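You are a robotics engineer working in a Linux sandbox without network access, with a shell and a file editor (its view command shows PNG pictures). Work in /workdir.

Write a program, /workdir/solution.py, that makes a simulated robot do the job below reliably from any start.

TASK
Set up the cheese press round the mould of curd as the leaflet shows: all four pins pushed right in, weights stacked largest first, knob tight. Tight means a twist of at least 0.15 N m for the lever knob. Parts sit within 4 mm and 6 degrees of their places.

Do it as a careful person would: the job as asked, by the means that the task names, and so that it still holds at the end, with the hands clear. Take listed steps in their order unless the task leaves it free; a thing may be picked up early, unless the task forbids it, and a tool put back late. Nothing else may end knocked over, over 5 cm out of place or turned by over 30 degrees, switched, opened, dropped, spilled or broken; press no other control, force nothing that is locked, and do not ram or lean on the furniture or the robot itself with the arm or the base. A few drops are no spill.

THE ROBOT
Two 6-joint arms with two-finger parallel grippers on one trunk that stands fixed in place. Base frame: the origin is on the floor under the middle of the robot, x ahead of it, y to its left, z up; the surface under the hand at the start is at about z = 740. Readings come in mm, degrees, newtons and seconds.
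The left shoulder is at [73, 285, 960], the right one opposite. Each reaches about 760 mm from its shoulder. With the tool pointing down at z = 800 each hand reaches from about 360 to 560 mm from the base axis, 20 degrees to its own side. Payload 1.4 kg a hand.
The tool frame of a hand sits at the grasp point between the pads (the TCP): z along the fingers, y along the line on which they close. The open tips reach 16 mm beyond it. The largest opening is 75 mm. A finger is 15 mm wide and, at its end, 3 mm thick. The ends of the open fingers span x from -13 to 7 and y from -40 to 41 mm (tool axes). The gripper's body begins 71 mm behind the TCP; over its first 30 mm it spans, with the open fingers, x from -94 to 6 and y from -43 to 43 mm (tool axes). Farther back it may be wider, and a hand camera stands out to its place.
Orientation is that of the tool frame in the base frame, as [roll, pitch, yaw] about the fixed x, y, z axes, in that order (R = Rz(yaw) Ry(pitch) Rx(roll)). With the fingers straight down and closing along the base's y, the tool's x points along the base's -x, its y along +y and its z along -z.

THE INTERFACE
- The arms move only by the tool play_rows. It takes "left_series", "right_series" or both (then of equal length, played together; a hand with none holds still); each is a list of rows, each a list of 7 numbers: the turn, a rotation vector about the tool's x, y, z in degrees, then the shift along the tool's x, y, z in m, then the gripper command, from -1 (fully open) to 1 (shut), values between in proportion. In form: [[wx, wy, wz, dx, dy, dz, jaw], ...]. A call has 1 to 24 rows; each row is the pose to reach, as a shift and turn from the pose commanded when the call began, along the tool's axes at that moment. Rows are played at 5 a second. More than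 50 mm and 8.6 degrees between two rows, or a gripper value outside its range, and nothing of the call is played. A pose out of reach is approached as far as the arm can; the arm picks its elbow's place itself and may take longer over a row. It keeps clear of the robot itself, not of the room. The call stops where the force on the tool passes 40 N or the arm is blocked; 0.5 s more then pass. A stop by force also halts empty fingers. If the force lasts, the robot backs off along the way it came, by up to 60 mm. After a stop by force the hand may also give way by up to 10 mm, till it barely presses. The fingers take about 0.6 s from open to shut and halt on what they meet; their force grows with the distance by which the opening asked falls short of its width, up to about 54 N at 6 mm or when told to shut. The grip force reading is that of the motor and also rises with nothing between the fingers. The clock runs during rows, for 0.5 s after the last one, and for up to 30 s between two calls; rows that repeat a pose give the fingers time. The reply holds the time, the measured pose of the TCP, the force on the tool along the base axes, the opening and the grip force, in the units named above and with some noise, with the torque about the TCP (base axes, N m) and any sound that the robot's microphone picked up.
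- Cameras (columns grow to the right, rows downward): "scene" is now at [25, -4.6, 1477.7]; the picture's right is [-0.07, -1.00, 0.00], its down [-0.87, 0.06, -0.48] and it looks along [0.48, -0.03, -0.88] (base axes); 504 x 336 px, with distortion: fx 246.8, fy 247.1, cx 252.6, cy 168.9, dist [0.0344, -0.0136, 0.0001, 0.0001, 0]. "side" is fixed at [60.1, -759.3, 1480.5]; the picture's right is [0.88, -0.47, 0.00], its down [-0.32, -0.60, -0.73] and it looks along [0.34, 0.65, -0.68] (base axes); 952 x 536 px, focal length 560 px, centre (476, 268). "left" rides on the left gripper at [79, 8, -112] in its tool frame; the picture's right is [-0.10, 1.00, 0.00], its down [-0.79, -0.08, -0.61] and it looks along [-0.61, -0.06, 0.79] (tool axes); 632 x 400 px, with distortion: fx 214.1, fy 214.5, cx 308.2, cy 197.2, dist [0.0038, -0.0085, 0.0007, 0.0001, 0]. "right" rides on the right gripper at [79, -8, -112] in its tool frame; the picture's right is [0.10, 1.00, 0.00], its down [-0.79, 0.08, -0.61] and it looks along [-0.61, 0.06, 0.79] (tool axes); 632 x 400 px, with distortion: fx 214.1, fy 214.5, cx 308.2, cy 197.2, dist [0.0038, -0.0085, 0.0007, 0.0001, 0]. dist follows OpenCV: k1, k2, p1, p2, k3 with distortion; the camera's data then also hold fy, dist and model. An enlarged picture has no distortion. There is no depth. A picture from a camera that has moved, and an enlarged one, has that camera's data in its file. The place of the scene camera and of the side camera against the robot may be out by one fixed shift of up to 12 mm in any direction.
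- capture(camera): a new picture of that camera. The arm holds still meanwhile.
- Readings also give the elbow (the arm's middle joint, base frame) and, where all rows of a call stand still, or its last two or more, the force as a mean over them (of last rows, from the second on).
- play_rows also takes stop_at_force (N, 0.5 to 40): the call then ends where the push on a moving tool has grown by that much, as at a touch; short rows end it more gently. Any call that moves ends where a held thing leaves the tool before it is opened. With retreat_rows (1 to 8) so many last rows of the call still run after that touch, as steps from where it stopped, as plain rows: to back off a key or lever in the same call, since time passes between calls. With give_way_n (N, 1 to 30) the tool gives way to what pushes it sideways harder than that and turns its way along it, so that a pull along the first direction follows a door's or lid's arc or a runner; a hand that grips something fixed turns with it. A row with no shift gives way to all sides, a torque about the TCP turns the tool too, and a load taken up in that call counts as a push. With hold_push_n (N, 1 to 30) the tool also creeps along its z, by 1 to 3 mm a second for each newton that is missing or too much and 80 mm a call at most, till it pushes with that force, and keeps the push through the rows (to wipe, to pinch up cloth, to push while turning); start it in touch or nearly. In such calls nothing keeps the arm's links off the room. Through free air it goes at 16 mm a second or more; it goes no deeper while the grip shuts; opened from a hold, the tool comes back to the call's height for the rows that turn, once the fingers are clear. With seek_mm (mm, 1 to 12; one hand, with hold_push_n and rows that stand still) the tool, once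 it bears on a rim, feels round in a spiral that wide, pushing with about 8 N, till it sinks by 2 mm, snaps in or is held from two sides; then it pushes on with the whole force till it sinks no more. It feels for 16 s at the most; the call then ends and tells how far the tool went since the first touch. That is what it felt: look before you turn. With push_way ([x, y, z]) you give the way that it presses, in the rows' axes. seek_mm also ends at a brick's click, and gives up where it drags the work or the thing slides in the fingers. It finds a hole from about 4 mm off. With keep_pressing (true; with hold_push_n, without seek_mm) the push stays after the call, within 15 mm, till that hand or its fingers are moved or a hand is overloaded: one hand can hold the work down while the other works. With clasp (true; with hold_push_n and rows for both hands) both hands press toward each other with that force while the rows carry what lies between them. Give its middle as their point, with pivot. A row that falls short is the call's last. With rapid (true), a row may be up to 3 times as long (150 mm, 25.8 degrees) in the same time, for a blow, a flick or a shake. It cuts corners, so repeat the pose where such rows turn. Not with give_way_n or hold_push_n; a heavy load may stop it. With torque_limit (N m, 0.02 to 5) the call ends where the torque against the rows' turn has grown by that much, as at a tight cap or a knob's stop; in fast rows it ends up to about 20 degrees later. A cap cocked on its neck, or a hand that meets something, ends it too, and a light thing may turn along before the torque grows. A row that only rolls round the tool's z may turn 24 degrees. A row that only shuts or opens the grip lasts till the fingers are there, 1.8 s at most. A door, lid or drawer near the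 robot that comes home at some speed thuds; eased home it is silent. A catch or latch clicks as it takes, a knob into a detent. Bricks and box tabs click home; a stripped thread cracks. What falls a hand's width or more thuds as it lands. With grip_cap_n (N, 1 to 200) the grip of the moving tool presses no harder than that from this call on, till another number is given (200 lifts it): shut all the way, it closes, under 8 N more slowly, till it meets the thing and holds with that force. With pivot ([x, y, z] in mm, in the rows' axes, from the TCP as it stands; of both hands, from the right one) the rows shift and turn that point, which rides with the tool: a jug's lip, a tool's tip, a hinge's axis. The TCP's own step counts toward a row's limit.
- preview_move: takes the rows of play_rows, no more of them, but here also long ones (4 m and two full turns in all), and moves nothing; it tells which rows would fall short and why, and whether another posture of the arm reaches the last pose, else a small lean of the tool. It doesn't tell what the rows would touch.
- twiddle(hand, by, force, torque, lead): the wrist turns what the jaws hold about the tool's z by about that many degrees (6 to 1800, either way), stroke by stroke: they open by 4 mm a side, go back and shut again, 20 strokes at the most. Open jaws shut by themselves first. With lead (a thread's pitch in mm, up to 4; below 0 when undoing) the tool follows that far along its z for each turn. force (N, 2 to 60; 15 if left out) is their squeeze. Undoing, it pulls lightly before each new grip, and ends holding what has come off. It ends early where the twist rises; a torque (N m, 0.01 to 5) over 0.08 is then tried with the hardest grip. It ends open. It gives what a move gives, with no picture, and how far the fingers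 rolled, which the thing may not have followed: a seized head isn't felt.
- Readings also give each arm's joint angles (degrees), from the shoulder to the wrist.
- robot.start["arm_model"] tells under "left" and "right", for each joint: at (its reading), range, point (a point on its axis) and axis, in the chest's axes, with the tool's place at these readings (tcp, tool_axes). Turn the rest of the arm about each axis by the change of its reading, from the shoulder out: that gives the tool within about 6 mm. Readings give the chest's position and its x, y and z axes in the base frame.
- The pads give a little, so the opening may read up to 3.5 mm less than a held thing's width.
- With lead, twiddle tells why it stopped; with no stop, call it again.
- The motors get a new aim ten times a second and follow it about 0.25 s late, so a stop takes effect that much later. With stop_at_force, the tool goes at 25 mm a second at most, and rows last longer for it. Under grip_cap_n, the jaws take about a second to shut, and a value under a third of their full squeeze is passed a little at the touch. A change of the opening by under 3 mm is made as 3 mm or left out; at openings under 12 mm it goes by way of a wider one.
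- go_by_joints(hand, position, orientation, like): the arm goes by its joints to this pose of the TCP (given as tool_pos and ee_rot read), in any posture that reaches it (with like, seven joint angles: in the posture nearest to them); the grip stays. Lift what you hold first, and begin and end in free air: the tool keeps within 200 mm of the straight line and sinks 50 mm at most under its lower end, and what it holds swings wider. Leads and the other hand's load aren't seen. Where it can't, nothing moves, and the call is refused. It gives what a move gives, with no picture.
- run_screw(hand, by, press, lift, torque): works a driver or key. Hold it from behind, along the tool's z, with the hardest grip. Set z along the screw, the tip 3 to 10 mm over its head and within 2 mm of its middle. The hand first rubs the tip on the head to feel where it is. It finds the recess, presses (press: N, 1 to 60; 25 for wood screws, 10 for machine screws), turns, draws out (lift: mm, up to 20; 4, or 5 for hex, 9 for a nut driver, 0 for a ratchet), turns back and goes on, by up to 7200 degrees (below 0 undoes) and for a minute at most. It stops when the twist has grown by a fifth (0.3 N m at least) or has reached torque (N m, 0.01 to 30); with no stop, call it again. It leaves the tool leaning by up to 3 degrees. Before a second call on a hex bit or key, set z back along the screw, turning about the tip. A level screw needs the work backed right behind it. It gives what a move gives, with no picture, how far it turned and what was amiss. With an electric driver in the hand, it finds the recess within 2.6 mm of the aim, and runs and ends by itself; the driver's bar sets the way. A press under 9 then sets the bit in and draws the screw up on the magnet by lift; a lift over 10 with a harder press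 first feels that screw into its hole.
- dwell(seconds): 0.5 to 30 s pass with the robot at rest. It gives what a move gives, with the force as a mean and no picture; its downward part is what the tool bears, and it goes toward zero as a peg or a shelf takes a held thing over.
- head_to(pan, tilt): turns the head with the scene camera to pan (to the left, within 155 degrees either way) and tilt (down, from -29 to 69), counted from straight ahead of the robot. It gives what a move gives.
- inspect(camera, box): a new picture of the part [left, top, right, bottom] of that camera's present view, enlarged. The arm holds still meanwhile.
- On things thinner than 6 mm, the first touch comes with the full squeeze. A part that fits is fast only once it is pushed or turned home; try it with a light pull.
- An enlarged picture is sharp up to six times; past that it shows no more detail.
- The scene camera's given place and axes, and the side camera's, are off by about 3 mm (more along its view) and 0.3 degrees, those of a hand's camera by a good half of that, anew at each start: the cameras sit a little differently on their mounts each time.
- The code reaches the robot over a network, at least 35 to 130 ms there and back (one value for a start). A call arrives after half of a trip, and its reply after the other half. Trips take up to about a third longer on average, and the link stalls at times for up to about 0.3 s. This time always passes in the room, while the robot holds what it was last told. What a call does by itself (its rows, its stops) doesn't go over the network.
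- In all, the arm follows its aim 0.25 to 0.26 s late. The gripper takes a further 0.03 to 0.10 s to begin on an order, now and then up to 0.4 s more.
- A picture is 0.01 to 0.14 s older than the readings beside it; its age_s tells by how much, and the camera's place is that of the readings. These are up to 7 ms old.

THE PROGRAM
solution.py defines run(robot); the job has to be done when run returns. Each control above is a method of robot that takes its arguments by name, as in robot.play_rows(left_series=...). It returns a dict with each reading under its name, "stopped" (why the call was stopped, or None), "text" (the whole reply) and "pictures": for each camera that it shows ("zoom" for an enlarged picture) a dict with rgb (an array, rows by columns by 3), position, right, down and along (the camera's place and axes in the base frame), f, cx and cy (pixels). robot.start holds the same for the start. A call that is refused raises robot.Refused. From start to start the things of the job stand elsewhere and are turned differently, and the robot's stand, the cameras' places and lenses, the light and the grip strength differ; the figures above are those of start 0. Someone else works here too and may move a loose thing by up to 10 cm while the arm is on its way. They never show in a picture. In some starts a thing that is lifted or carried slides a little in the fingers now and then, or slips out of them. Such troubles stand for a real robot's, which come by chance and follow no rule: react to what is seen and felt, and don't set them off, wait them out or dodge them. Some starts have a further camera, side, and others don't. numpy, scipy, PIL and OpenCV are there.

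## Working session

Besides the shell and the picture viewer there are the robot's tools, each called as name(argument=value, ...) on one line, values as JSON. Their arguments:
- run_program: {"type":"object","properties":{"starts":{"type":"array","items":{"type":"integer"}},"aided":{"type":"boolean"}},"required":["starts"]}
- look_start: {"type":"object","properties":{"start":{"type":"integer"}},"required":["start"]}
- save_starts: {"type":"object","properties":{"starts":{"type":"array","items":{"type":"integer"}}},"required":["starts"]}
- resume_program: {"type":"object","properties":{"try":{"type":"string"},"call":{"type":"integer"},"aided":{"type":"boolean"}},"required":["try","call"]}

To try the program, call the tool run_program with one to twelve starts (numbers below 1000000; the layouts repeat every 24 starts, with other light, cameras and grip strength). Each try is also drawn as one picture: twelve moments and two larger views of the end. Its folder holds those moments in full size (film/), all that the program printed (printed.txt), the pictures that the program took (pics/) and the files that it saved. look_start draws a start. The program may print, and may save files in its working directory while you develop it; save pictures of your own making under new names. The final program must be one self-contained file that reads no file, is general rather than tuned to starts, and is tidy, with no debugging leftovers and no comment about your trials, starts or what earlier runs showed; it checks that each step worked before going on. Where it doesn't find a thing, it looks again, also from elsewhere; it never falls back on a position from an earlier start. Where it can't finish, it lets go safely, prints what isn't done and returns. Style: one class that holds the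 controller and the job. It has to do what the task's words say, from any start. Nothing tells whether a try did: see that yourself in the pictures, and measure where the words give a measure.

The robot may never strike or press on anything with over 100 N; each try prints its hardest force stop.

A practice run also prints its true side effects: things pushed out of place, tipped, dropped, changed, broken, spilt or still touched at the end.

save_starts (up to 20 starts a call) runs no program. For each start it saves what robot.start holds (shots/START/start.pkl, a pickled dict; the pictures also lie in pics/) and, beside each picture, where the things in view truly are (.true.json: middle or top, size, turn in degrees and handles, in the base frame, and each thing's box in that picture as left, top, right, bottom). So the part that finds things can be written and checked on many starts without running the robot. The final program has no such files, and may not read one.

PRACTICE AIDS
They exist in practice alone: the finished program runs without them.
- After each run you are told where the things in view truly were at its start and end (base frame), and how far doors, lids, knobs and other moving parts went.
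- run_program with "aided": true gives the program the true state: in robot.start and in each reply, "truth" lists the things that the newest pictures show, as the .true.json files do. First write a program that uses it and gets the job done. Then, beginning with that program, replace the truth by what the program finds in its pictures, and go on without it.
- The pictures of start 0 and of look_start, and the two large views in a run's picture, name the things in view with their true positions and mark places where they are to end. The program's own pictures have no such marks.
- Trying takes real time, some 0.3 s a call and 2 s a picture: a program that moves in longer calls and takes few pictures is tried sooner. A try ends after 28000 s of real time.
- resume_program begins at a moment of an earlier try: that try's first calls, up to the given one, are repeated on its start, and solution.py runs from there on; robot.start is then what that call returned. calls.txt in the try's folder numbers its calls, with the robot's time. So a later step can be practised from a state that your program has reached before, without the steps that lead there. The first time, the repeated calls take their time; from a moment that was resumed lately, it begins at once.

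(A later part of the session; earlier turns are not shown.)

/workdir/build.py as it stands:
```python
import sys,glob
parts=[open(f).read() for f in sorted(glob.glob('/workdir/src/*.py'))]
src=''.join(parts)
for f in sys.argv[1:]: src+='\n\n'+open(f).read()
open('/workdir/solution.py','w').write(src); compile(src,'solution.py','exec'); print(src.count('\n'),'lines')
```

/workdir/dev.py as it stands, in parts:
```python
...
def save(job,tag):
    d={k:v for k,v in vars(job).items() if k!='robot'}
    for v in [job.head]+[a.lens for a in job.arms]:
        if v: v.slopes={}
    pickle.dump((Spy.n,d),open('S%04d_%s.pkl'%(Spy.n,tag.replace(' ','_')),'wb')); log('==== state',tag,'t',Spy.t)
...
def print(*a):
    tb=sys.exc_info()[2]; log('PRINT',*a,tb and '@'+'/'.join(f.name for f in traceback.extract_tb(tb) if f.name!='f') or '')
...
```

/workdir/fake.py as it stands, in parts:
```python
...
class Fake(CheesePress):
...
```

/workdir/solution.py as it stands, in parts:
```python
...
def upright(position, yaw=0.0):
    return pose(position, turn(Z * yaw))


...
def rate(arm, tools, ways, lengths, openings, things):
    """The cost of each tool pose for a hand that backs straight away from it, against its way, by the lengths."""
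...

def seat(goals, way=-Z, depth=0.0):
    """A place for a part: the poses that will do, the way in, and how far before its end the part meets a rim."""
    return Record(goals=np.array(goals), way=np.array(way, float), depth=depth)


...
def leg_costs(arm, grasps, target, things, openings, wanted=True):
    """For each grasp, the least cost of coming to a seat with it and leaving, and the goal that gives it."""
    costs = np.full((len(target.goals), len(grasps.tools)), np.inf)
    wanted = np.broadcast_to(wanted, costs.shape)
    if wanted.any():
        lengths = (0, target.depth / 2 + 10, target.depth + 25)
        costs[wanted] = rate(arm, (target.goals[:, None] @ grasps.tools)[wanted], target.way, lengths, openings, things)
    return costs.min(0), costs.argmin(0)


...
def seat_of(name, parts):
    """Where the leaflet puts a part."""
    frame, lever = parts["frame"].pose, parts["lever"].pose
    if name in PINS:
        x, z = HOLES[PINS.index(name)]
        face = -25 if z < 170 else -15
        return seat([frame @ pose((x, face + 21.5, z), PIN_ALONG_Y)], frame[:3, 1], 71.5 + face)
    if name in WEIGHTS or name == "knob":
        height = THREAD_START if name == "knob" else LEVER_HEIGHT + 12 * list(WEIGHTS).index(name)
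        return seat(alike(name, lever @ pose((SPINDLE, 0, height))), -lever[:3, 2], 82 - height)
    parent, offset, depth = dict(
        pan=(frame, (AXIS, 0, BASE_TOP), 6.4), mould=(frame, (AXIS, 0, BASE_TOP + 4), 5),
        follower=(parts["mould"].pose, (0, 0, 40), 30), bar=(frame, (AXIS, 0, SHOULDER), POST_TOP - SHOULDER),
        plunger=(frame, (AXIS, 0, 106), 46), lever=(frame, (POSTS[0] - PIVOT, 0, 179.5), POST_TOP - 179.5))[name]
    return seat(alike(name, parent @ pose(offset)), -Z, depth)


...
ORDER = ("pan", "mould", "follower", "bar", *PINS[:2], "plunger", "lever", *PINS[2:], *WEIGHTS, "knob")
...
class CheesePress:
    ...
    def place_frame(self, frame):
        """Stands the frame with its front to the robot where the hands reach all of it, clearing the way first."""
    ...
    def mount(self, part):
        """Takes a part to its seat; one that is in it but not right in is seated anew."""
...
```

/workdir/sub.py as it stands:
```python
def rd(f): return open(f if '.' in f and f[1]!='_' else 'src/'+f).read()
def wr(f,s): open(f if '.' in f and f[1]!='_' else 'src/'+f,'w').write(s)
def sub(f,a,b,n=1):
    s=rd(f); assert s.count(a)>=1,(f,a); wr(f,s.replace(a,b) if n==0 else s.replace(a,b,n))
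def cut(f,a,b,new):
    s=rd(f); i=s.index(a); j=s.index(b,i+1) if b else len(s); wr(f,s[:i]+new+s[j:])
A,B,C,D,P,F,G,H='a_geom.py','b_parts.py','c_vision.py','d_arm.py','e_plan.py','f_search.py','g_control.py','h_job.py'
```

```bash
cd /workdir && cat > e202.py <<'EOF'
from sub import *
sub(P,'''def seat(goals, way=-Z, depth=0.0):
    """A place for a part: the poses that will do, the way in, and how far before its end the part meets a rim."""
    return Record(goals=np.array(goals), way=np.array(way, float), depth=depth)
''','''def seat(goals, way=-Z, depth=0.0, sight=180.0):
    """A place for a part: the poses that will do, the way in, and how far before its end the part meets a rim.

    The hand's camera sees the place while the fingers point within the angle of sight of the way in.
    """
    return Record(goals=np.array(goals), way=np.array(way, float), depth=depth, sight=sight)
''')
sub(P,'''        lengths = (0, target.depth / 2 + 10, target.depth + 25)
        costs[wanted] = rate(arm, (target.goals[:, None] @ grasps.tools)[wanted], target.way, lengths, openings, things)
''','''        tools, lengths = (target.goals[:, None] @ grasps.tools)[wanted], (0, target.depth / 2 + 10, target.depth + 25)
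        blind = (tools[:, :3, 2] * target.way).sum(-1) < np.cos(np.radians(target.sight))
        costs[wanted] = rate(arm, tools, target.way, lengths, openings, things) + 6 * blind
''')
sub(P,'''frame[:3, 1], 71.5 + face)''','''frame[:3, 1], 71.5 + face, 73)''')
EOF
python e202.py && python build.py && awk 'length>125' solution.py | wc -l && head -22 fake.py && cat > t201.py <<'EOF'
import sys,fake
from fake import *
for yaw in (-152,):
    j=Fake('6'); j.place_frame(j.parts['frame'])
    j.parts['frame'].pose=upright((480,-75,740),yaw)
    for n in ORDER[:10]: j.mount(j.parts[n])
    print(' '.join(j.out))
EOF
export OMP_NUM_THREADS=1; (python t201.py 2>&1 | tail -5 & python fake.py 20 2>&1| cut -c1-600; python fake.py 9 2>&1| cut -c1-600; wait)
```

```text
2239 lines
0
"""offline kinematic stand-in: python fake.py layout|state.pkl ..."""
import sys,time,traceback
from lib import *
for _f in ('g_control','h_job'): pass
exec(open('src/g_control.py').read()+open('src/h_job.py').read())
st=pickle.load(open('shots/0/start.pkl','rb'))
def mixed_world(seed,flip):
    rng=np.random.default_rng(seed); W=[true_world(k) for k in range(24)]
    while True:
        k=rng.integers(24); parts,fx=true_world(k); fr=parts['frame']; o=fr.pose[:3,3]+(*rng.uniform(-15,15,2),0); y=bearing(fr.pose[:,0])
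        y=-90+rng.normal()*6+180*flip; fr.pose=upright(o,y); done=[fr]; ok=True
        for n in ['bar','lever','pin0','pan','mould','follower','plunger','black','red','green','yellow','knob']:
            for _ in range(60):
                p2,f2=W[rng.integers(24)]; d=o-p2['frame'].pose[:3,3]+(*rng.uniform(-10,10,2),0)
                grp=[(parts[PINS[i]],p2[PINS[i]]) for i in range(4)]+[(fx[1],f2[1])] if n=='pin0' else [(parts[n],p2[n])]
                for a,b in grp: a.pose=shifted(b.pose,d)
                pts=np.vstack([part_spheres(a.form,a.pose)[:,:3] for a,b in grp])
                if gaps_between(done,pts[None],0.,40.)[0]>22 and pts[:,0].min()>200 and grp[0][0].pose[0,3]<(700 if n in WEIGHTS else 720): break
            else: ok=False; break
            done+=[a for a,b in grp]
        if ok: return parts,fx
class Fake(CheesePress):
bar:R15/4.6 >(390,-570,59) fram:R50/9.7 >(490,-90,-166) fram:L50/2.4 >(489,-90,-119) pan:L35/1.2 moul:L35/1.2 foll:L40/1.3 bar:R35/2.4 pin0:R10/3.6 >(390,30,0) pin0:L40/2.0 pin1:R10/3.4 >(360,30,0) pin1:L20/1.8 plun:L45/1.9 leve:R30/3.8 pin2:R5/3.8 >(300,-210,-59) pin2:L45/2.0 pin3:R5/3.2 >(300,-210,-59) pin3:L30/1.4
20 bar:L20/3.7 >(390,630,29) pan:L50/3.2 >(360,-300,105) fram:L50/2.5 >(474,314,-119) pan:L50/2.1 moul:L25/1.0 foll:L40/1.4 bar:L30/2.0 pin0:L15/2.7 >(390,30,-29) pin0:L25/1.3 pin1:L15/2.7 >(390,30,-29) pin1:L25/1.2 plun:L45/1.6 leve:L25/4.1 pin2:R15/3.0 >(390,30,-29) pin2:L30/1.5 pin3:L20/3.2 blac:L30/1.4 red:L50/2.6 gree:L40/1.7 yell:L35/1.7 knob:L45/1.5 stroke l16/40 | 18s cpu, 715s sim
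9 bar:R20/4.4 >(420,-570,59) fram:L50/1.2 >(445,-29,-110) pan:L25/1.0 moul:R30/1.1 foll:L25/1.0 bar:R35/2.6 pin0:R-10/4.0 >(330,-270,-59) pin0:L40/1.5 pin1:R0/3.6 >(330,-420,-90) pin1:R25/1.4 plun:R50/2.4 leve:R30/3.9 pin2:R0/3.5 >(300,-240,-59) pin2:L30/1.4 pin3:R20/2.6 blac:R30/1.3 red:R30/1.5 gree:R30/1.5 yell:R30/1.6 knob:R35/1.1 stroke r16/40 | 14s cpu, 722s sim
```

run_program(starts=[204,205,206,207,208,209,211,212,213,215,217,222], aided=false)

```text
start 204: the program ran to its end; ended at 307 s after 145 calls; force stops 0; side effects: none; picture: runs/056_start204/film.png
truly, at the start (base frame, mm): press frame middle [505.0, -86.0, 850.0], turned -89.0 degrees; whey pan middle [591.0, 196.0, 750.0], turned 123.0 degrees; cheese mould middle [286.0, 202.0, 775.0], turned 124.0 degrees; follower disc middle [457.0, 341.0, 761.0], turned 8.0 degrees; guide bar middle [333.0, -110.0, 749.0], turned -84.0 degrees; plunger rod middle [392.0, 260.0, 777.0], turned -126.0 degrees; press lever middle [242.0, -91.0, 781.0], turned -94.0 degrees; steel pin middle [245.0, -345.0, 749.0], turned -89.0 degrees; steel pin middle [246.0, -387.0, 749.0], turned -89.0 degrees; steel pin middle [247.0, -428.0, 749.0], turned -89.0 degrees; steel pin middle [248.0, -470.0, 749.0], turned -89.0 degrees; black weight middle [341.0, -355.0, 746.0], turned -84.0 degrees; red weight middle [535.0, -495.0, 746.0], turned 146.0 degrees; green weight middle [587.0, -351.0, 746.0], turned -59.0 degrees; yellow weight middle [497.0, -328.0, 746.0], turned -110.0 degrees; lever knob middle [412.0, -444.0, 754.0], turned 137.0 degrees
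truly, at the end (base frame, mm): press frame middle [488.0, -28.0, 850.0], turned -73.0 degrees; whey pan middle [479.0, 1.0, 780.0], turned 94.0 degrees; cheese mould middle [308.0, 21.0, 782.0], turned -177.0 degrees; follower disc middle [457.0, 341.0, 761.0], turned 8.0 degrees; guide bar middle [333.0, -124.0, 749.0], turned -84.0 degrees; plunger rod middle [392.0, 260.0, 777.0], turned -126.0 degrees; press lever middle [241.0, -90.0, 781.0], turned -93.0 degrees; steel pin middle [245.0, -345.0, 749.0], turned -89.0 degrees; steel pin middle [246.0, -387.0, 749.0], turned -89.0 degrees; steel pin middle [247.0, -428.0, 749.0], turned -89.0 degrees; steel pin middle [248.0, -470.0, 749.0], turned -89.0 degrees; black weight middle [341.0, -355.0, 746.0], turned -84.0 degrees; red weight middle [535.0, -495.0, 746.0], turned 146.0 degrees; green weight middle [587.0, -351.0, 746.0], turned -59.0 degrees; yellow weight middle [497.0, -328.0, 746.0], turned -110.0 degrees; lever knob middle [412.0, -444.0, 754.0], turned 137.0 degrees
Mishap: the mould slipped out of the fingers.
Mishap: the mould can't be stood up.
Mishap: the mould can't be stood up.
Mishap: the mould can't be stood up.
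Mishap: the mould can't be stood up.
Mishap: the mould can't be stood up.
Mishap: the mould can't be stood up.
Mishap: the mould can't be stood up.
Not done: fitting the mould, fitting the follower, fitting the bar, fitting the first pin, fitting the second pin, fitting the plunger, fitting the lever, fitting the third pin, fitting the fourth pin, fitting the black weight, fitting the red weight, fitting the green weight, fitting the yellow weight, fitting the knob, tightening the knob.

start 205: the program ran to its end; ended at 1516 s after 784 calls; force stops 0; side effects: none; picture: runs/056_start205/film.png
truly, at the start (base frame, mm): press frame middle [510.0, -20.0, 850.0], turned -90.0 degrees; whey pan middle [529.0, 246.0, 750.0], turned -159.0 degrees; cheese mould middle [391.0, 262.0, 775.0], turned -81.0 degrees; follower disc middle [399.0, 440.0, 761.0], turned 52.0 degrees; guide bar middle [355.0, -60.0, 749.0], turned 92.0 degrees; plunger rod middle [635.0, 215.0, 777.0], turned -143.0 degrees; press lever middle [289.0, 287.0, 781.0], turned 88.0 degrees; steel pin middle [308.0, -290.0, 749.0], turned -96.0 degrees; steel pin middle [304.0, -332.0, 749.0], turned -96.0 degrees; steel pin middle [300.0, -373.0, 749.0], turned -96.0 degrees; steel pin middle [296.0, -414.0, 749.0], turned -96.0 degrees; black weight middle [465.0, -271.0, 746.0], turned -89.0 degrees; red weight middle [627.0, -352.0, 746.0], turned -162.0 degrees; green weight middle [546.0, -280.0, 746.0], turned 124.0 degrees; yellow weight middle [505.0, -366.0, 746.0], turned 24.0 degrees; lever knob middle [437.0, -468.0, 754.0], turned -111.0 degrees
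truly, at the end (base frame, mm): press frame middle [457.0, -39.0, 850.0], turned -119.0 degrees; whey pan middle [471.0, -14.0, 780.0], turned 91.0 degrees; cheese mould middle [472.0, -13.0, 809.0], turned 141.0 degrees; follower disc middle [473.0, -12.0, 835.0], turned -38.0 degrees; guide bar middle [473.0, -13.0, 884.0], turned 61.0 degrees; plunger rod middle [474.0, -12.0, 883.0], turned -174.0 degrees; press lever middle [468.0, -20.0, 961.0], turned -120.0 degrees; steel pin middle [436.0, -90.0, 946.0], turned -119.0 degrees; steel pin middle [518.0, 59.0, 930.0], turned -119.0 degrees; steel pin middle [428.0, -85.0, 897.0], turned -119.0 degrees; steel pin middle [511.0, 63.0, 897.0], turned -119.0 degrees; black weight middle [399.0, -143.0, 944.0], turned -44.0 degrees; red weight middle [398.0, -144.0, 956.0], turned -133.0 degrees; green weight middle [398.0, -143.0, 968.0], turned 153.0 degrees; yellow weight middle [398.0, -144.0, 980.0], turned 83.0 degrees; lever knob middle [398.0, -144.0, 1000.0], turned -67.0 degrees
Mishap: the pan did not come between the pads.
The cheese press is set up.

start 206: the program ran to its end; ended at 1579 s after 810 calls; force stops 0; side effects: none; picture: runs/056_start206/film.png
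truly, at the start (base frame, mm): press frame middle [547.0, 76.0, 850.0], turned -77.0 degrees; whey pan middle [342.0, 184.0, 750.0], turned -151.0 degrees; cheese mould middle [420.0, 336.0, 775.0], turned 16.0 degrees; follower disc middle [545.0, 374.0, 761.0], turned 46.0 degrees; guide bar middle [375.0, -32.0, 749.0], turned -87.0 degrees; plunger rod middle [366.0, 586.0, 777.0], turned 138.0 degrees; press lever middle [274.0, -71.0, 781.0], turned -93.0 degrees; steel pin middle [370.0, -211.0, 749.0], turned -103.0 degrees; steel pin middle [361.0, -252.0, 749.0], turned -103.0 degrees; steel pin middle [352.0, -292.0, 749.0], turned -103.0 degrees; steel pin middle [343.0, -333.0, 749.0], turned -103.0 degrees; black weight middle [484.0, -149.0, 746.0], turned -94.0 degrees; red weight middle [657.0, -267.0, 746.0], turned 55.0 degrees; green weight middle [562.0, -190.0, 746.0], turned -115.0 degrees; yellow weight middle [503.0, -287.0, 746.0], turned 72.0 degrees; lever knob middle [575.0, -447.0, 754.0], turned 162.0 degrees
truly, at the end (base frame, mm): press frame middle [462.0, 0.0, 850.0], turned -119.0 degrees; whey pan middle [476.0, 27.0, 780.0], turned 164.0 degrees; cheese mould middle [477.0, 28.0, 809.0], turned -121.0 degrees; follower disc middle [479.0, 28.0, 835.0], turned 3.0 degrees; guide bar middle [478.0, 26.0, 884.0], turned -119.0 degrees; plunger rod middle [479.0, 27.0, 883.0], turned 92.0 degrees; press lever middle [473.0, 18.0, 961.0], turned -119.0 degrees; steel pin middle [440.0, -51.0, 946.0], turned -120.0 degrees; steel pin middle [523.0, 97.0, 930.0], turned -121.0 degrees; steel pin middle [432.0, -45.0, 897.0], turned -119.0 degrees; steel pin middle [514.0, 102.0, 897.0], turned -119.0 degrees; black weight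 middle [404.0, -105.0, 944.0], turned -76.0 degrees; red weight middle [404.0, -105.0, 956.0], turned 85.0 degrees; green weight middle [404.0, -105.0, 968.0], turned -108.0 degrees; yellow weight middle [403.0, -106.0, 980.0], turned 117.0 degrees; lever knob middle [403.0, -105.0, 1000.0], turned 148.0 degrees
Mishap: the bar slipped out of the fingers.
Mishap: the green weight slipped out of the fingers.
The cheese press is set up.

start 207: the program ran to its end; ended at 1541 s after 813 calls; force stops 0; side effects: none; picture: runs/056_start207/film.png
truly, at the start (base frame, mm): press frame middle [602.0, -77.0, 850.0], turned 91.0 degrees; whey pan middle [582.0, 239.0, 750.0], turned -82.0 degrees; cheese mould middle [443.0, 147.0, 775.0], turned -132.0 degrees; follower disc middle [490.0, 378.0, 761.0], turned 137.0 degrees; guide bar middle [431.0, -73.0, 749.0], turned -98.0 degrees; plunger rod middle [360.0, 328.0, 777.0], turned -1.0 degrees; press lever middle [336.0, -51.0, 781.0], turned -94.0 degrees; steel pin middle [392.0, -359.0, 749.0], turned -89.0 degrees; steel pin middle [393.0, -401.0, 749.0], turned -89.0 degrees; steel pin middle [394.0, -442.0, 749.0], turned -89.0 degrees; steel pin middle [395.0, -484.0, 749.0], turned -89.0 degrees; black weight middle [372.0, -262.0, 746.0], turned -83.0 degrees; red weight middle [667.0, -469.0, 746.0], turned -125.0 degrees; green weight middle [632.0, -331.0, 746.0], turned -109.0 degrees; yellow weight middle [531.0, -407.0, 746.0], turned -161.0 degrees; lever knob middle [546.0, -511.0, 754.0], turned 26.0 degrees
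truly, at the end (base frame, mm): press frame middle [483.0, -96.0, 850.0], turned -121.0 degrees; whey pan middle [499.0, -71.0, 780.0], turned -145.0 degrees; cheese mould middle [500.0, -71.0, 809.0], turned 177.0 degrees; follower disc middle [501.0, -71.0, 835.0], turned 105.0 degrees; guide bar middle [499.0, -70.0, 884.0], turned -121.0 degrees; plunger rod middle [500.0, -70.0, 883.0], turned -20.0 degrees; press lever middle [494.0, -78.0, 961.0], turned -121.0 degrees; steel pin middle [540.0, 5.0, 897.0], turned -121.0 degrees; steel pin middle [451.0, -142.0, 897.0], turned -121.0 degrees; steel pin middle [547.0, 0.0, 930.0], turned -121.0 degrees; steel pin middle [459.0, -146.0, 946.0], turned -121.0 degrees; black weight middle [421.0, -198.0, 944.0], turned -57.0 degrees; red weight middle [422.0, -198.0, 956.0], turned -96.0 degrees; green weight middle [421.0, -199.0, 968.0], turned -95.0 degrees; yellow weight middle [421.0, -199.0, 980.0], turned -133.0 degrees; lever knob middle [421.0, -199.0, 1000.0], turned 13.0 degrees
Mishap: the black weight slipped out of the fingers.
The cheese press is set up.

start 208: the program ran to its end; ended at 1417 s after 750 calls; force stops 0; side effects: none; picture: runs/056_start208/film.png
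truly, at the start (base frame, mm): press frame middle [560.0, -120.0, 850.0], turned -90.0 degrees; whey pan middle [601.0, 172.0, 750.0], turned -2.0 degrees; cheese mould middle [430.0, 136.0, 775.0], turned -87.0 degrees; follower disc middle [465.0, 267.0, 761.0], turned 121.0 degrees; guide bar middle [415.0, -188.0, 749.0], turned -81.0 degrees; plunger rod middle [364.0, 217.0, 777.0], turned -162.0 degrees; press lever middle [327.0, -46.0, 781.0], turned -91.0 degrees; steel pin middle [372.0, -353.0, 749.0], turned -72.0 degrees; steel pin middle [385.0, -393.0, 749.0], turned -72.0 degrees; steel pin middle [398.0, -432.0, 749.0], turned -72.0 degrees; steel pin middle [411.0, -472.0, 749.0], turned -72.0 degrees; black weight middle [545.0, -347.0, 746.0], turned 59.0 degrees; red weight middle [598.0, -464.0, 746.0], turned 143.0 degrees; green weight middle [726.0, -362.0, 746.0], turned 25.0 degrees; yellow weight middle [490.0, -428.0, 746.0], turned -108.0 degrees; lever knob middle [555.0, -587.0, 754.0], turned -25.0 degrees
truly, at the end (base frame, mm): press frame middle [503.0, -112.0, 850.0], turned -120.0 degrees; whey pan middle [518.0, -87.0, 780.0], turned -46.0 degrees; cheese mould middle [519.0, -87.0, 809.0], turned -136.0 degrees; follower disc middle [521.0, -86.0, 835.0], turned 76.0 degrees; guide bar middle [519.0, -86.0, 884.0], turned -120.0 degrees; plunger rod middle [520.0, -86.0, 883.0], turned 169.0 degrees; press lever middle [514.0, -94.0, 961.0], turned -120.0 degrees; steel pin middle [556.0, -11.0, 897.0], turned -120.0 degrees; steel pin middle [472.0, -159.0, 897.0], turned -120.0 degrees; steel pin middle [565.0, -16.0, 930.0], turned -120.0 degrees; steel pin middle [481.0, -164.0, 946.0], turned -120.0 degrees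; black weight middle [444.0, -216.0, 944.0], turned 74.0 degrees; red weight middle [443.0, -217.0, 956.0], turned 176.0 degrees; green weight middle [443.0, -217.0, 968.0], turned 26.0 degrees; yellow weight middle [443.0, -217.0, 980.0], turned -92.0 degrees; lever knob middle [444.0, -217.0, 1000.0], turned -52.0 degrees
Mishap: the bar slipped out of the fingers.
Mishap: the bar slipped out of the fingers.
The cheese press is set up.

start 209: the program ran to its end; ended at 1507 s after 793 calls; force stops 0; side effects: none; picture: runs/056_start209/film.png
truly, at the start (base frame, mm): press frame middle [536.0, 222.0, 850.0], turned -88.0 degrees; whey pan middle [577.0, 513.0, 750.0], turned -42.0 degrees; cheese mould middle [392.0, 392.0, 775.0], turned 85.0 degrees; follower disc middle [380.0, 576.0, 761.0], turned 166.0 degrees; guide bar middle [391.0, 178.0, 749.0], turned -95.0 degrees; plunger rod middle [485.0, 634.0, 777.0], turned -32.0 degrees; press lever middle [305.0, 282.0, 781.0], turned -88.0 degrees; steel pin middle [325.0, -101.0, 749.0], turned -72.0 degrees; steel pin middle [338.0, -141.0, 749.0], turned -72.0 degrees; steel pin middle [351.0, -180.0, 749.0], turned -72.0 degrees; steel pin middle [363.0, -220.0, 749.0], turned -72.0 degrees; black weight middle [454.0, -67.0, 746.0], turned -95.0 degrees; red weight middle [550.0, -16.0, 746.0], turned -78.0 degrees; green weight middle [633.0, 1.0, 746.0], turned -160.0 degrees; yellow weight middle [572.0, -107.0, 746.0], turned -101.0 degrees; lever knob middle [505.0, -170.0, 754.0], turned 125.0 degrees
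truly, at the end (base frame, mm): press frame middle [506.0, 260.0, 850.0], turned -120.0 degrees; whey pan middle [520.0, 284.0, 780.0], turned -42.0 degrees; cheese mould middle [521.0, 285.0, 809.0], turned 145.0 degrees; follower disc middle [522.0, 286.0, 835.0], turned 106.0 degrees; guide bar middle [520.0, 286.0, 884.0], turned 60.0 degrees; plunger rod middle [521.0, 287.0, 883.0], turned -76.0 degrees; press lever middle [516.0, 278.0, 961.0], turned -120.0 degrees; steel pin middle [558.0, 361.0, 897.0], turned -120.0 degrees; steel pin middle [473.0, 214.0, 897.0], turned -120.0 degrees; steel pin middle [568.0, 356.0, 930.0], turned -120.0 degrees; steel pin middle [483.0, 210.0, 946.0], turned -120.0 degrees; black weight middle [445.0, 156.0, 944.0], turned -49.0 degrees; red weight middle [445.0, 156.0, 956.0], turned -63.0 degrees; green weight middle [445.0, 156.0, 968.0], turned 166.0 degrees; yellow weight middle [445.0, 156.0, 980.0], turned -86.0 degrees; lever knob middle [445.0, 156.0, 1000.0], turned 95.0 degrees
The cheese press is set up.

start 211: the program ran to its end; ended at 1544 s after 776 calls; force stops 0; side effects: none; picture: runs/056_start211/film.png
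truly, at the start (base frame, mm): press frame middle [534.0, -89.0, 850.0], turned -84.0 degrees; whey pan middle [559.0, 182.0, 750.0], turned -103.0 degrees; cheese mould middle [405.0, 181.0, 775.0], turned 86.0 degrees; follower disc middle [456.0, 372.0, 761.0], turned 77.0 degrees; guide bar middle [372.0, -38.0, 749.0], turned 97.0 degrees; plunger rod middle [283.0, 121.0, 777.0], turned 43.0 degrees; press lever middle [289.0, -82.0, 781.0], turned -89.0 degrees; steel pin middle [349.0, -376.0, 749.0], turned -102.0 degrees; steel pin middle [340.0, -417.0, 749.0], turned -102.0 degrees; steel pin middle [332.0, -457.0, 749.0], turned -102.0 degrees; steel pin middle [323.0, -498.0, 749.0], turned -102.0 degrees; black weight middle [456.0, -348.0, 746.0], turned 63.0 degrees; red weight middle [662.0, -400.0, 746.0], turned -114.0 degrees; green weight middle [578.0, -344.0, 746.0], turned 57.0 degrees; yellow weight middle [566.0, -494.0, 746.0], turned -91.0 degrees; lever knob middle [435.0, -505.0, 754.0], turned -8.0 degrees
truly, at the end (base frame, mm): press frame middle [492.0, -132.0, 850.0], turned -120.0 degrees; whey pan middle [507.0, -107.0, 780.0], turned -146.0 degrees; cheese mould middle [508.0, -106.0, 809.0], turned 33.0 degrees; follower disc middle [509.0, -106.0, 835.0], turned 17.0 degrees; guide bar middle [508.0, -107.0, 884.0], turned 60.0 degrees; plunger rod middle [509.0, -106.0, 883.0], turned -3.0 degrees; press lever middle [504.0, -113.0, 961.0], turned -120.0 degrees; steel pin middle [470.0, -182.0, 946.0], turned -120.0 degrees; steel pin middle [555.0, -36.0, 930.0], turned -120.0 degrees; steel pin middle [462.0, -178.0, 897.0], turned -120.0 degrees; steel pin middle [540.0, -26.0, 897.0], turned -124.0 degrees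; black weight middle [433.0, -235.0, 944.0], turned 48.0 degrees; red weight middle [433.0, -236.0, 956.0], turned -85.0 degrees; green weight middle [433.0, -236.0, 968.0], turned 72.0 degrees; yellow weight middle [433.0, -236.0, 980.0], turned -61.0 degrees; lever knob middle [432.0, -236.0, 1000.0], turned -37.0 degrees
The cheese press is set up.

start 212: the program ran to its end; ended at 523 s after 283 calls; force stops 0; side effects: none; picture: runs/056_start212/film.png
truly, at the start (base frame, mm): press frame middle [510.0, 180.0, 850.0], turned -90.0 degrees; whey pan middle [707.0, 479.0, 750.0], turned -174.0 degrees; cheese mould middle [395.0, 493.0, 775.0], turned 151.0 degrees; follower disc middle [568.0, 623.0, 761.0], turned -23.0 degrees; guide bar middle [369.0, 256.0, 749.0], turned -80.0 degrees; plunger rod middle [646.0, 346.0, 777.0], turned -76.0 degrees; press lever middle [293.0, 283.0, 781.0], turned -90.0 degrees; steel pin middle [355.0, -20.0, 749.0], turned -86.0 degrees; steel pin middle [357.0, -62.0, 749.0], turned -86.0 degrees; steel pin middle [360.0, -103.0, 749.0], turned -86.0 degrees; steel pin middle [363.0, -145.0, 749.0], turned -86.0 degrees; black weight middle [463.0, -35.0, 746.0], turned -100.0 degrees; red weight middle [623.0, -56.0, 746.0], turned -47.0 degrees; green weight middle [539.0, -43.0, 746.0], turned -82.0 degrees; yellow weight middle [446.0, -126.0, 746.0], turned -66.0 degrees; lever knob middle [423.0, -209.0, 754.0], turned -71.0 degrees
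truly, at the end (base frame, mm): press frame middle [493.0, 339.0, 850.0], turned -120.0 degrees; whey pan middle [707.0, 479.0, 750.0], turned -174.0 degrees; cheese mould middle [395.0, 493.0, 775.0], turned 151.0 degrees; follower disc middle [568.0, 623.0, 761.0], turned -23.0 degrees; guide bar middle [361.0, 665.0, 749.0], turned 60.0 degrees; plunger rod middle [646.0, 346.0, 777.0], turned -76.0 degrees; press lever middle [293.0, 283.0, 781.0], turned -90.0 degrees; steel pin middle [355.0, -20.0, 749.0], turned -86.0 degrees; steel pin middle [357.0, -62.0, 749.0], turned -86.0 degrees; steel pin middle [360.0, -103.0, 749.0], turned -86.0 degrees; steel pin middle [363.0, -145.0, 749.0], turned -86.0 degrees; black weight middle [463.0, -35.0, 746.0], turned -100.0 degrees; red weight middle [623.0, -56.0, 746.0], turned -47.0 degrees; green weight middle [539.0, -43.0, 746.0], turned -82.0 degrees; yellow weight middle [446.0, -126.0, 746.0], turned -66.0 degrees; lever knob middle [423.0, -209.0, 754.0], turned -71.0 degrees
  r = _umath_linalg.det(a, signature=signature)
Mishap: SVD did not converge.
Mishap: no hand can take the pan to its place.
Mishap: no hand can take the pan to its place.
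Mishap: no hand can take the pan to its place.
Mishap: the pan is nowhere to be seen.
Mishap: the pan is nowhere to be seen.
Mishap: the pan is nowhere to be seen.
Mishap: the pan is nowhere to be seen.
Mishap: the pan is nowhere to be seen.
Not done: fitting the pan, fitting the mould, fitting the follower, fitting the bar, fitting the first pin, fitting the second pin, fitting the plunger, fitting the lever, fitting the third pin, fitting the fourth pin, fitting the black weight, fitting the red weight, fitting the green weight, fitting the yellow weight, fitting the knob, tightening the knob.

start 213: the program ran to its end; ended at 1603 s after 827 calls; force stops 0; side effects: none; picture: runs/056_start213/film.png
truly, at the start (base frame, mm): press frame middle [518.0, -72.0, 850.0], turned -87.0 degrees; whey pan middle [507.0, 199.0, 750.0], turned -154.0 degrees; cheese mould middle [327.0, 186.0, 775.0], turned -7.0 degrees; follower disc middle [459.0, 334.0, 761.0], turned -174.0 degrees; guide bar middle [380.0, -111.0, 749.0], turned 83.0 degrees; plunger rod middle [389.0, 333.0, 777.0], turned -75.0 degrees; press lever middle [277.0, -67.0, 781.0], turned -90.0 degrees; steel pin middle [365.0, -326.0, 749.0], turned -108.0 degrees; steel pin middle [353.0, -366.0, 749.0], turned -108.0 degrees; steel pin middle [340.0, -405.0, 749.0], turned -108.0 degrees; steel pin middle [328.0, -445.0, 749.0], turned -108.0 degrees; black weight middle [478.0, -301.0, 746.0], turned 93.0 degrees; red weight middle [541.0, -417.0, 746.0], turned 141.0 degrees; green weight middle [568.0, -298.0, 746.0], turned -120.0 degrees; yellow weight middle [449.0, -396.0, 746.0], turned -115.0 degrees; lever knob middle [626.0, -472.0, 754.0], turned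 -82.0 degrees
truly, at the end (base frame, mm): press frame middle [458.0, -55.0, 850.0], turned -109.0 degrees; whey pan middle [468.0, -29.0, 780.0], turned 157.0 degrees; cheese mould middle [469.0, -27.0, 809.0], turned -46.0 degrees; follower disc middle [470.0, -26.0, 835.0], turned 137.0 degrees; guide bar middle [468.0, -27.0, 884.0], turned 71.0 degrees; plunger rod middle [469.0, -26.0, 883.0], turned -82.0 degrees; press lever middle [465.0, -35.0, 961.0], turned -110.0 degrees; steel pin middle [446.0, -109.0, 946.0], turned -109.0 degrees; steel pin middle [501.0, 51.0, 930.0], turned -109.0 degrees; steel pin middle [435.0, -106.0, 897.0], turned -110.0 degrees; steel pin middle [491.0, 55.0, 897.0], turned -110.0 degrees; black weight middle [418.0, -168.0, 944.0], turned 149.0 degrees; red weight middle [417.0, -169.0, 956.0], turned -180.0 degrees; green weight middle [417.0, -169.0, 968.0], turned -95.0 degrees; yellow weight middle [417.0, -169.0, 980.0], turned -106.0 degrees; lever knob middle [417.0, -169.0, 1000.0], turned -109.0 degrees
The cheese press is set up.

start 215: the program ran to its end; ended at 1626 s after 824 calls; force stops 0; side effects: none; picture: runs/056_start215/film.png
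truly, at the start (base frame, mm): press frame middle [472.0, 255.0, 850.0], turned 83.0 degrees; whey pan middle [563.0, 593.0, 750.0], turned 106.0 degrees; cheese mould middle [317.0, 511.0, 775.0], turned -120.0 degrees; follower disc middle [331.0, 643.0, 761.0], turned -88.0 degrees; guide bar middle [308.0, 238.0, 749.0], turned -90.0 degrees; plunger rod middle [435.0, 544.0, 777.0], turned 139.0 degrees; press lever middle [237.0, 277.0, 781.0], turned -94.0 degrees; steel pin middle [309.0, -31.0, 749.0], turned -112.0 degrees; steel pin middle [294.0, -70.0, 749.0], turned -112.0 degrees; steel pin middle [278.0, -108.0, 749.0], turned -112.0 degrees; steel pin middle [263.0, -147.0, 749.0], turned -112.0 degrees; black weight middle [409.0, -16.0, 746.0], turned -86.0 degrees; red weight middle [643.0, -30.0, 746.0], turned -133.0 degrees; green weight middle [560.0, -27.0, 746.0], turned -164.0 degrees; yellow weight middle [444.0, -110.0, 746.0], turned -82.0 degrees; lever knob middle [418.0, -291.0, 754.0], turned 41.0 degrees
truly, at the end (base frame, mm): press frame middle [453.0, 282.0, 850.0], turned -122.0 degrees; whey pan middle [470.0, 307.0, 780.0], turned 88.0 degrees; cheese mould middle [470.0, 307.0, 809.0], turned -75.0 degrees; follower disc middle [471.0, 308.0, 835.0], turned -165.0 degrees; guide bar middle [470.0, 308.0, 884.0], turned 58.0 degrees; plunger rod middle [471.0, 308.0, 883.0], turned 106.0 degrees; press lever middle [465.0, 300.0, 961.0], turned -122.0 degrees; steel pin middle [430.0, 232.0, 946.0], turned -122.0 degrees; steel pin middle [519.0, 377.0, 930.0], turned -121.0 degrees; steel pin middle [422.0, 237.0, 897.0], turned -122.0 degrees; steel pin middle [511.0, 382.0, 897.0], turned -122.0 degrees; black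 weight middle [391.0, 180.0, 944.0], turned -58.0 degrees; red weight middle [390.0, 180.0, 956.0], turned -105.0 degrees; green weight middle [390.0, 180.0, 968.0], turned -151.0 degrees; yellow weight middle [390.0, 180.0, 980.0], turned -54.0 degrees; lever knob middle [390.0, 179.0, 1000.0], turned 77.0 degrees
Mishap: the frame is not where it was.
The cheese press is set up.

start 217: the program ran to its end; ended at 1746 s after 927 calls; force stops 0; side effects: none; picture: runs/056_start217/film.png
truly, at the start (base frame, mm): press frame middle [493.0, -56.0, 850.0], turned 86.0 degrees; whey pan middle [483.0, 217.0, 750.0], turned 10.0 degrees; cheese mould middle [333.0, 168.0, 775.0], turned -112.0 degrees; follower disc middle [319.0, 375.0, 761.0], turned -13.0 degrees; guide bar middle [338.0, -52.0, 749.0], turned -88.0 degrees; plunger rod middle [237.0, 245.0, 777.0], turned 42.0 degrees; press lever middle [235.0, 44.0, 781.0], turned 89.0 degrees; steel pin middle [308.0, -216.0, 749.0], turned -117.0 degrees; steel pin middle [289.0, -253.0, 749.0], turned -117.0 degrees; steel pin middle [270.0, -289.0, 749.0], turned -117.0 degrees; steel pin middle [251.0, -327.0, 749.0], turned -117.0 degrees; black weight middle [419.0, -297.0, 746.0], turned -173.0 degrees; red weight middle [694.0, -384.0, 746.0], turned -97.0 degrees; green weight middle [529.0, -312.0, 746.0], turned -35.0 degrees; yellow weight middle [459.0, -416.0, 746.0], turned -107.0 degrees; lever knob middle [542.0, -440.0, 754.0], turned -27.0 degrees
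truly, at the end (base frame, mm): press frame middle [469.0, -67.0, 850.0], turned -121.0 degrees; whey pan middle [483.0, -41.0, 780.0], turned -54.0 degrees; cheese mould middle [485.0, -42.0, 809.0], turned -144.0 degrees; follower disc middle [486.0, -42.0, 835.0], turned -118.0 degrees; guide bar middle [485.0, -42.0, 884.0], turned -121.0 degrees; plunger rod middle [486.0, -42.0, 883.0], turned -5.0 degrees; press lever middle [479.0, -49.0, 961.0], turned -121.0 degrees; steel pin middle [445.0, -117.0, 946.0], turned -121.0 degrees; steel pin middle [533.0, 28.0, 930.0], turned -122.0 degrees; steel pin middle [437.0, -112.0, 897.0], turned -121.0 degrees; steel pin middle [525.0, 33.0, 897.0], turned -121.0 degrees; black weight middle [406.0, -169.0, 944.0], turned -170.0 degrees; red weight middle [405.0, -170.0, 956.0], turned -52.0 degrees; green weight middle [406.0, -170.0, 968.0], turned -37.0 degrees; yellow weight middle [405.0, -170.0, 980.0], turned 157.0 degrees; lever knob middle [405.0, -170.0, 1000.0], turned -58.0 degrees
Mishap: the follower slipped out of the fingers.
Mishap: the bar is not where it was.
Mishap: the black weight slipped out of the fingers.
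Mishap: the yellow weight did not come between the pads.
Mishap: the yellow weight did not come between the pads.
The cheese press is set up.

start 222: the program ran to its end; ended at 1668 s after 853 calls; force stops 0; side effects: none; picture: runs/056_start222/film.png
truly, at the start (base frame, mm): press frame middle [533.0, -59.0, 850.0], turned 79.0 degrees; whey pan middle [648.0, 238.0, 750.0], turned -179.0 degrees; cheese mould middle [448.0, 181.0, 775.0], turned 81.0 degrees; follower disc middle [576.0, 372.0, 761.0], turned 48.0 degrees; guide bar middle [360.0, -140.0, 749.0], turned -84.0 degrees; plunger rod middle [348.0, 338.0, 777.0], turned -155.0 degrees; press lever middle [279.0, -77.0, 781.0], turned -89.0 degrees; steel pin middle [354.0, -309.0, 749.0], turned -95.0 degrees; steel pin middle [350.0, -351.0, 749.0], turned -95.0 degrees; steel pin middle [346.0, -392.0, 749.0], turned -95.0 degrees; steel pin middle [343.0, -434.0, 749.0], turned -95.0 degrees; black weight middle [441.0, -317.0, 746.0], turned -18.0 degrees; red weight middle [627.0, -372.0, 746.0], turned -27.0 degrees; green weight middle [554.0, -316.0, 746.0], turned -5.0 degrees; yellow weight middle [511.0, -442.0, 746.0], turned -66.0 degrees; lever knob middle [526.0, -652.0, 754.0], turned 110.0 degrees
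truly, at the end (base frame, mm): press frame middle [475.0, -90.0, 850.0], turned -121.0 degrees; whey pan middle [491.0, -64.0, 780.0], turned 123.0 degrees; cheese mould middle [493.0, -65.0, 809.0], turned -10.0 degrees; follower disc middle [494.0, -65.0, 835.0], turned 16.0 degrees; guide bar middle [492.0, -65.0, 884.0], turned -121.0 degrees; plunger rod middle [493.0, -64.0, 883.0], turned 113.0 degrees; press lever middle [487.0, -72.0, 961.0], turned -121.0 degrees; steel pin middle [451.0, -141.0, 946.0], turned -121.0 degrees; steel pin middle [540.0, 6.0, 930.0], turned -121.0 degrees; steel pin middle [443.0, -134.0, 897.0], turned -122.0 degrees; steel pin middle [531.0, 11.0, 897.0], turned -122.0 degrees; black weight middle [413.0, -192.0, 944.0], turned -19.0 degrees; red weight middle [414.0, -193.0, 956.0], turned -13.0 degrees; green weight middle [414.0, -193.0, 968.0], turned 8.0 degrees; yellow weight middle [414.0, -194.0, 980.0], turned -22.0 degrees; lever knob middle [413.0, -194.0, 1000.0], turned 57.0 degrees
The cheese press is set up.
```

```bash
cd /workdir && cp solution.py /tmp/sol_056.py && cp -r src /tmp/src_056 && python - <<'EOF'
import numpy as np
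def loc(f,yaw,p):
    c,s=np.cos(np.radians(yaw)),np.sin(np.radians(yaw)); d=np.subtract(p,f); return np.round([c*d[0]+s*d[1],-s*d[0]+c*d[1]],1)
R={205:((457,-39),-119,[(511,63),(428,-85),(518,59),(436,-90)]),206:((462,0),-119,[(514,102),(432,-45),(523,97),(440,-51)]),207:((483,-96),-121,[(540,5),(451,-142),(547,0),(459,-146)]),208:((503,-112),-120,[(556,-11),(472,-159),(565,-16),(481,-164)]),209:((506,260),-120,[(558,361),(473,214),(568,356),(483,210)]),211:((492,-132),-120,[(540,-26),(462,-178),(555,-36),(470,-182)]),213:((458,-55),-109,[(491,55),(435,-106),(501,51),(446,-109)]),215:((453,282),-122,[(511,382),(422,237),(519,377),(430,232)]),217:((469,-67),-121,[(525,33),(437,-112),(533,28),(445,-117)]),222:((475,-90),-121,[(531,11),(443,-134),(540,6),(451,-141)])}
for k,(f,y,ps) in R.items(): print(k,*[loc(f,y,p) for p in ps])
EOF
ls runs/056_start211/pics/*.png | sed 's/.*\///;s/.png//' | tr '\n' ' '; echo; ls runs/056_start212/pics/*.png | sed 's/.*\///;s/.png//' | head -50| tr '\n' ' '
```

```text
205 [-115.4   -2.2] [54.3 -3.1] [-115.3    5.8] [54.8  6.4]
206 [-114.4   -4. ] [53.9 -4.4] [-114.4    6.3] [55.3  5.5]
207 [-115.9   -3.2] [55.9 -3.7] [-115.3    5.4] [55.2  5.2]
208 [-114.    -4.6] [56.2 -3.3] [-114.1    5.7] [56.   6.9]
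209 [-113.5   -5.5] [56.3 -5.6] [-114.1    5.7] [54.8  5.1]
211 [-115.8  -11.4] [54.8 -3. ] [-114.6    6.6] [54.3  5.9]
213 [-114.8   -4.6] [55.7 -5.1] [-114.2    6.1] [55.   6.2]
215 [-115.5   -3.8] [54.6 -2.4] [-115.5    5.6] [54.6  7. ]
217 [-114.6   -3.5] [55.1 -4.3] [-114.4    5.9] [55.2  5.2]
222 [-115.4   -4. ] [54.2 -4.8] [-115.8    6.3] [56.1  5.7]
000_left 000_right 000_scene 000_side 006_scene 007_zoom 008_zoom 009_zoom 016_right 019_right 026_right 034_right 046_right 051_right 063_right 070_left 075_left 081_left 086_left 091_left 093_zoom 104_left 112_right 117_right 124_right 127_right 131_right 132_zoom 146_right 152_left 155_left 161_left 164_left 170_left 171_zoom 182_left 189_right 194_right 201_right 206_right 210_right 211_zoom 212_zoom 213_zoom 226_right 230_right 234_right 239_right 243_right 249_right 250_zoom 266_right 267_zoom 271_right 274_right 281_right 284_right 294_right 297_right 302_right 306_right 310_right 311_zoom 325_right 327_zoom 330_right 333_right 338_right 341_right 344_right 346_zoom 357_right 358_zoom 363_right 366_right 373_right 376_right 379_right 380_zoom 381_zoom 382_zoom 394_right 398_right 401_right 407_right 411_right 422_left 425_left 430_left 433_left 436_left 437_zoom 448_left 449_zoom 460_left 461_zoom 472_left 473_zoom 484_left 485_zoom 500_left 501_zoom 506_right 510_right 515_right 518_right 527_right 530_right 535_right 539_right 543_right 544_zoom 560_right 561_zoom 565_right 568_right 573_right 576_right 580_right 581_zoom 591_right 592_zoom 596_right 601_right 606_right 609_right 612_right 613_zoom 622_right 623_zoom 627_right 630_right 636_right 639_right 642_right 643_zoom 652_right 653_zoom 658_right 661_right 667_right 671_right 674_right 675_zoom 684_right 685_zoom 688_right 691_right 697_right 700_right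 703_right 704_zoom 714_right 715_zoom 718_right 719_zoom 740_right 741_zoom 761_right 762_zoom 782_right 783_zoom 803_right 804_zoom 824_right 825_zoom 833_right 834_zoom 
000_left 000_right 000_scene 000_side 005_scene 006_zoom 007_zoom 008_zoom 013_left 017_left 023_left 028_left 041_left 048_left 056_left 061_left 077_left 085_scene 086_zoom 087_zoom 088_zoom 089_zoom 090_zoom 092_scene 093_zoom 094_zoom 095_zoom 096_zoom 097_zoom 100_left 101_zoom 105_left 106_zoom 107_zoom 111_left 112_zoom 117_right 120_right 124_right 131_scene 132_zoom 133_zoom 134_zoom 135_zoom 136_zoom 139_left 140_zoom 141_zoom 145_left 149_left 
```

```bash
cd /workdir && python - <<'EOF'
from PIL import Image, ImageDraw
L=[('211',n) for n in ('250_zoom','266_right','267_zoom','325_right','363_right')]+[('212',n) for n in ('008_zoom','041_left','048_left','056_left','061_left','088_zoom')]+[('204',None)]
W,H=480,304
im=Image.new('RGB',(W*4,H*3))
import glob
for k,(s,n) in enumerate(L):
    f='runs/056_start%s/pics/%s.png'%(s,n) if n else sorted(glob.glob('runs/056_start204/pics/*_zoom.png'))[-3]
    a=Image.open(f).convert('RGB'); a.thumbnail((W,H)); ImageDraw.Draw(a).text((4,4),s+str(n),fill=(255,255,0)); im.paste(a,(k%4*W,k//4*H))
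im.save('/tmp/m.png')
EOF
sed -n 20,75p runs/056_start212/calls.txt | awk '{printf "%s:%s:%s ",$1,$2,$4}'; echo; sed -n 215,245p runs/056_start211/calls.txt | awk '{printf "%s:%s:%s ",$1,$2,$4}'; sed -n 22,34p fake.py
```

```text
20:60.9:play_rows 21:63.1:play_rows 22:64.2:dwell 23:64.3:capture 24:67.3:play_rows 25:69.9:play_rows 26:71.9:play_rows 27:73.1:play_rows 28:74.9:play_rows 29:77.1:play_rows 30:84.0:play_rows 31:85.1:dwell 32:86.2:dwell 33:86.3:capture 34:89.6:play_rows 35:92.8:play_rows 36:96.0:play_rows 37:97.1:dwell 38:97.2:capture 39:99.5:play_rows 40:101.7:play_rows 41:109.4:play_rows 42:110.6:dwell 43:111.7:dwell 44:111.8:capture 45:115.0:play_rows 46:116.1:dwell 47:117.2:dwell 48:117.2:capture 49:120.3:play_rows 50:122.9:play_rows 51:125.5:play_rows 52:127.3:play_rows 53:130.1:play_rows 54:132.9:play_rows 55:134.5:play_rows 56:136.1:play_rows 57:137.9:play_rows 58:140.2:play_rows 59:141.2:dwell 60:142.3:dwell 61:142.4:capture 62:146.3:play_rows 63:148.6:play_rows 64:154.1:play_rows 65:154.9:play_rows 66:156.0:head_to 67:156.1:capture 68:156.2:inspect 69:156.3:inspect 70:156.4:inspect 71:157.1:inspect 72:158.6:inspect 73:161.4:head_to 74:161.5:capture 75:161.6:inspect 
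215:431.9:play_rows 216:434.2:play_rows 217:436.5:play_rows 218:438.4:play_rows 219:439.7:play_rows 220:441.5:play_rows 221:443.4:play_rows 222:445.3:play_rows 223:447.7:play_rows 224:449.6:play_rows 225:451.7:play_rows 226:452.9:dwell 227:453.0:capture 228:453.2:inspect 229:459.6:play_rows 230:460.7:dwell 231:461.9:dwell 232:462.1:capture 233:465.3:play_rows 234:466.4:dwell 235:466.6:capture 236:469.9:play_rows 237:472.6:play_rows 238:474.4:play_rows 239:476.7:play_rows 240:477.9:dwell 241:478.1:capture 242:481.0:play_rows 243:482.2:dwell 244:482.3:capture 245:485.6:play_rows class Fake(CheesePress):
    def __init__(s,arg):
        s.out=[]; s.rows=0; s.rack=[]
        if arg.endswith('.pkl'):
            vars(s).update(pickle.load(open(arg,'rb'))[1])
            for t in [*s.parts.values(),*s.fixtures]: t.form=SHAPES.get(t.kind,t.form); t.mishaps=0; t.lost=t.askew=False; t.refuted=[]
            s.table=getattr(s.table,'lines',s.table)
        else:
            s.parts,s.fixtures=true_world(int(arg)) if arg[0] not in 'rf' else mixed_world(int(arg[1:]),arg[0]=='f'); fr=s.parts['frame'].pose[:3,3]
            s.fixtures.append(Record(kind='leaflet',form=SHAPES['leaflet'],pose=upright(fr+(225,0,0))))
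            x0=s.parts['lever'].pose[0,3]-40; y=fr[1]+30
            s.table=ConvexHull(np.array([(x0,y-700),(898,y-700),(898,y+620),(x0,y+620)])).equations
            s.arms=[make_arm(h,st['arm_model'][h],np.array(st['chest position'])) for h in('left','right')]
```

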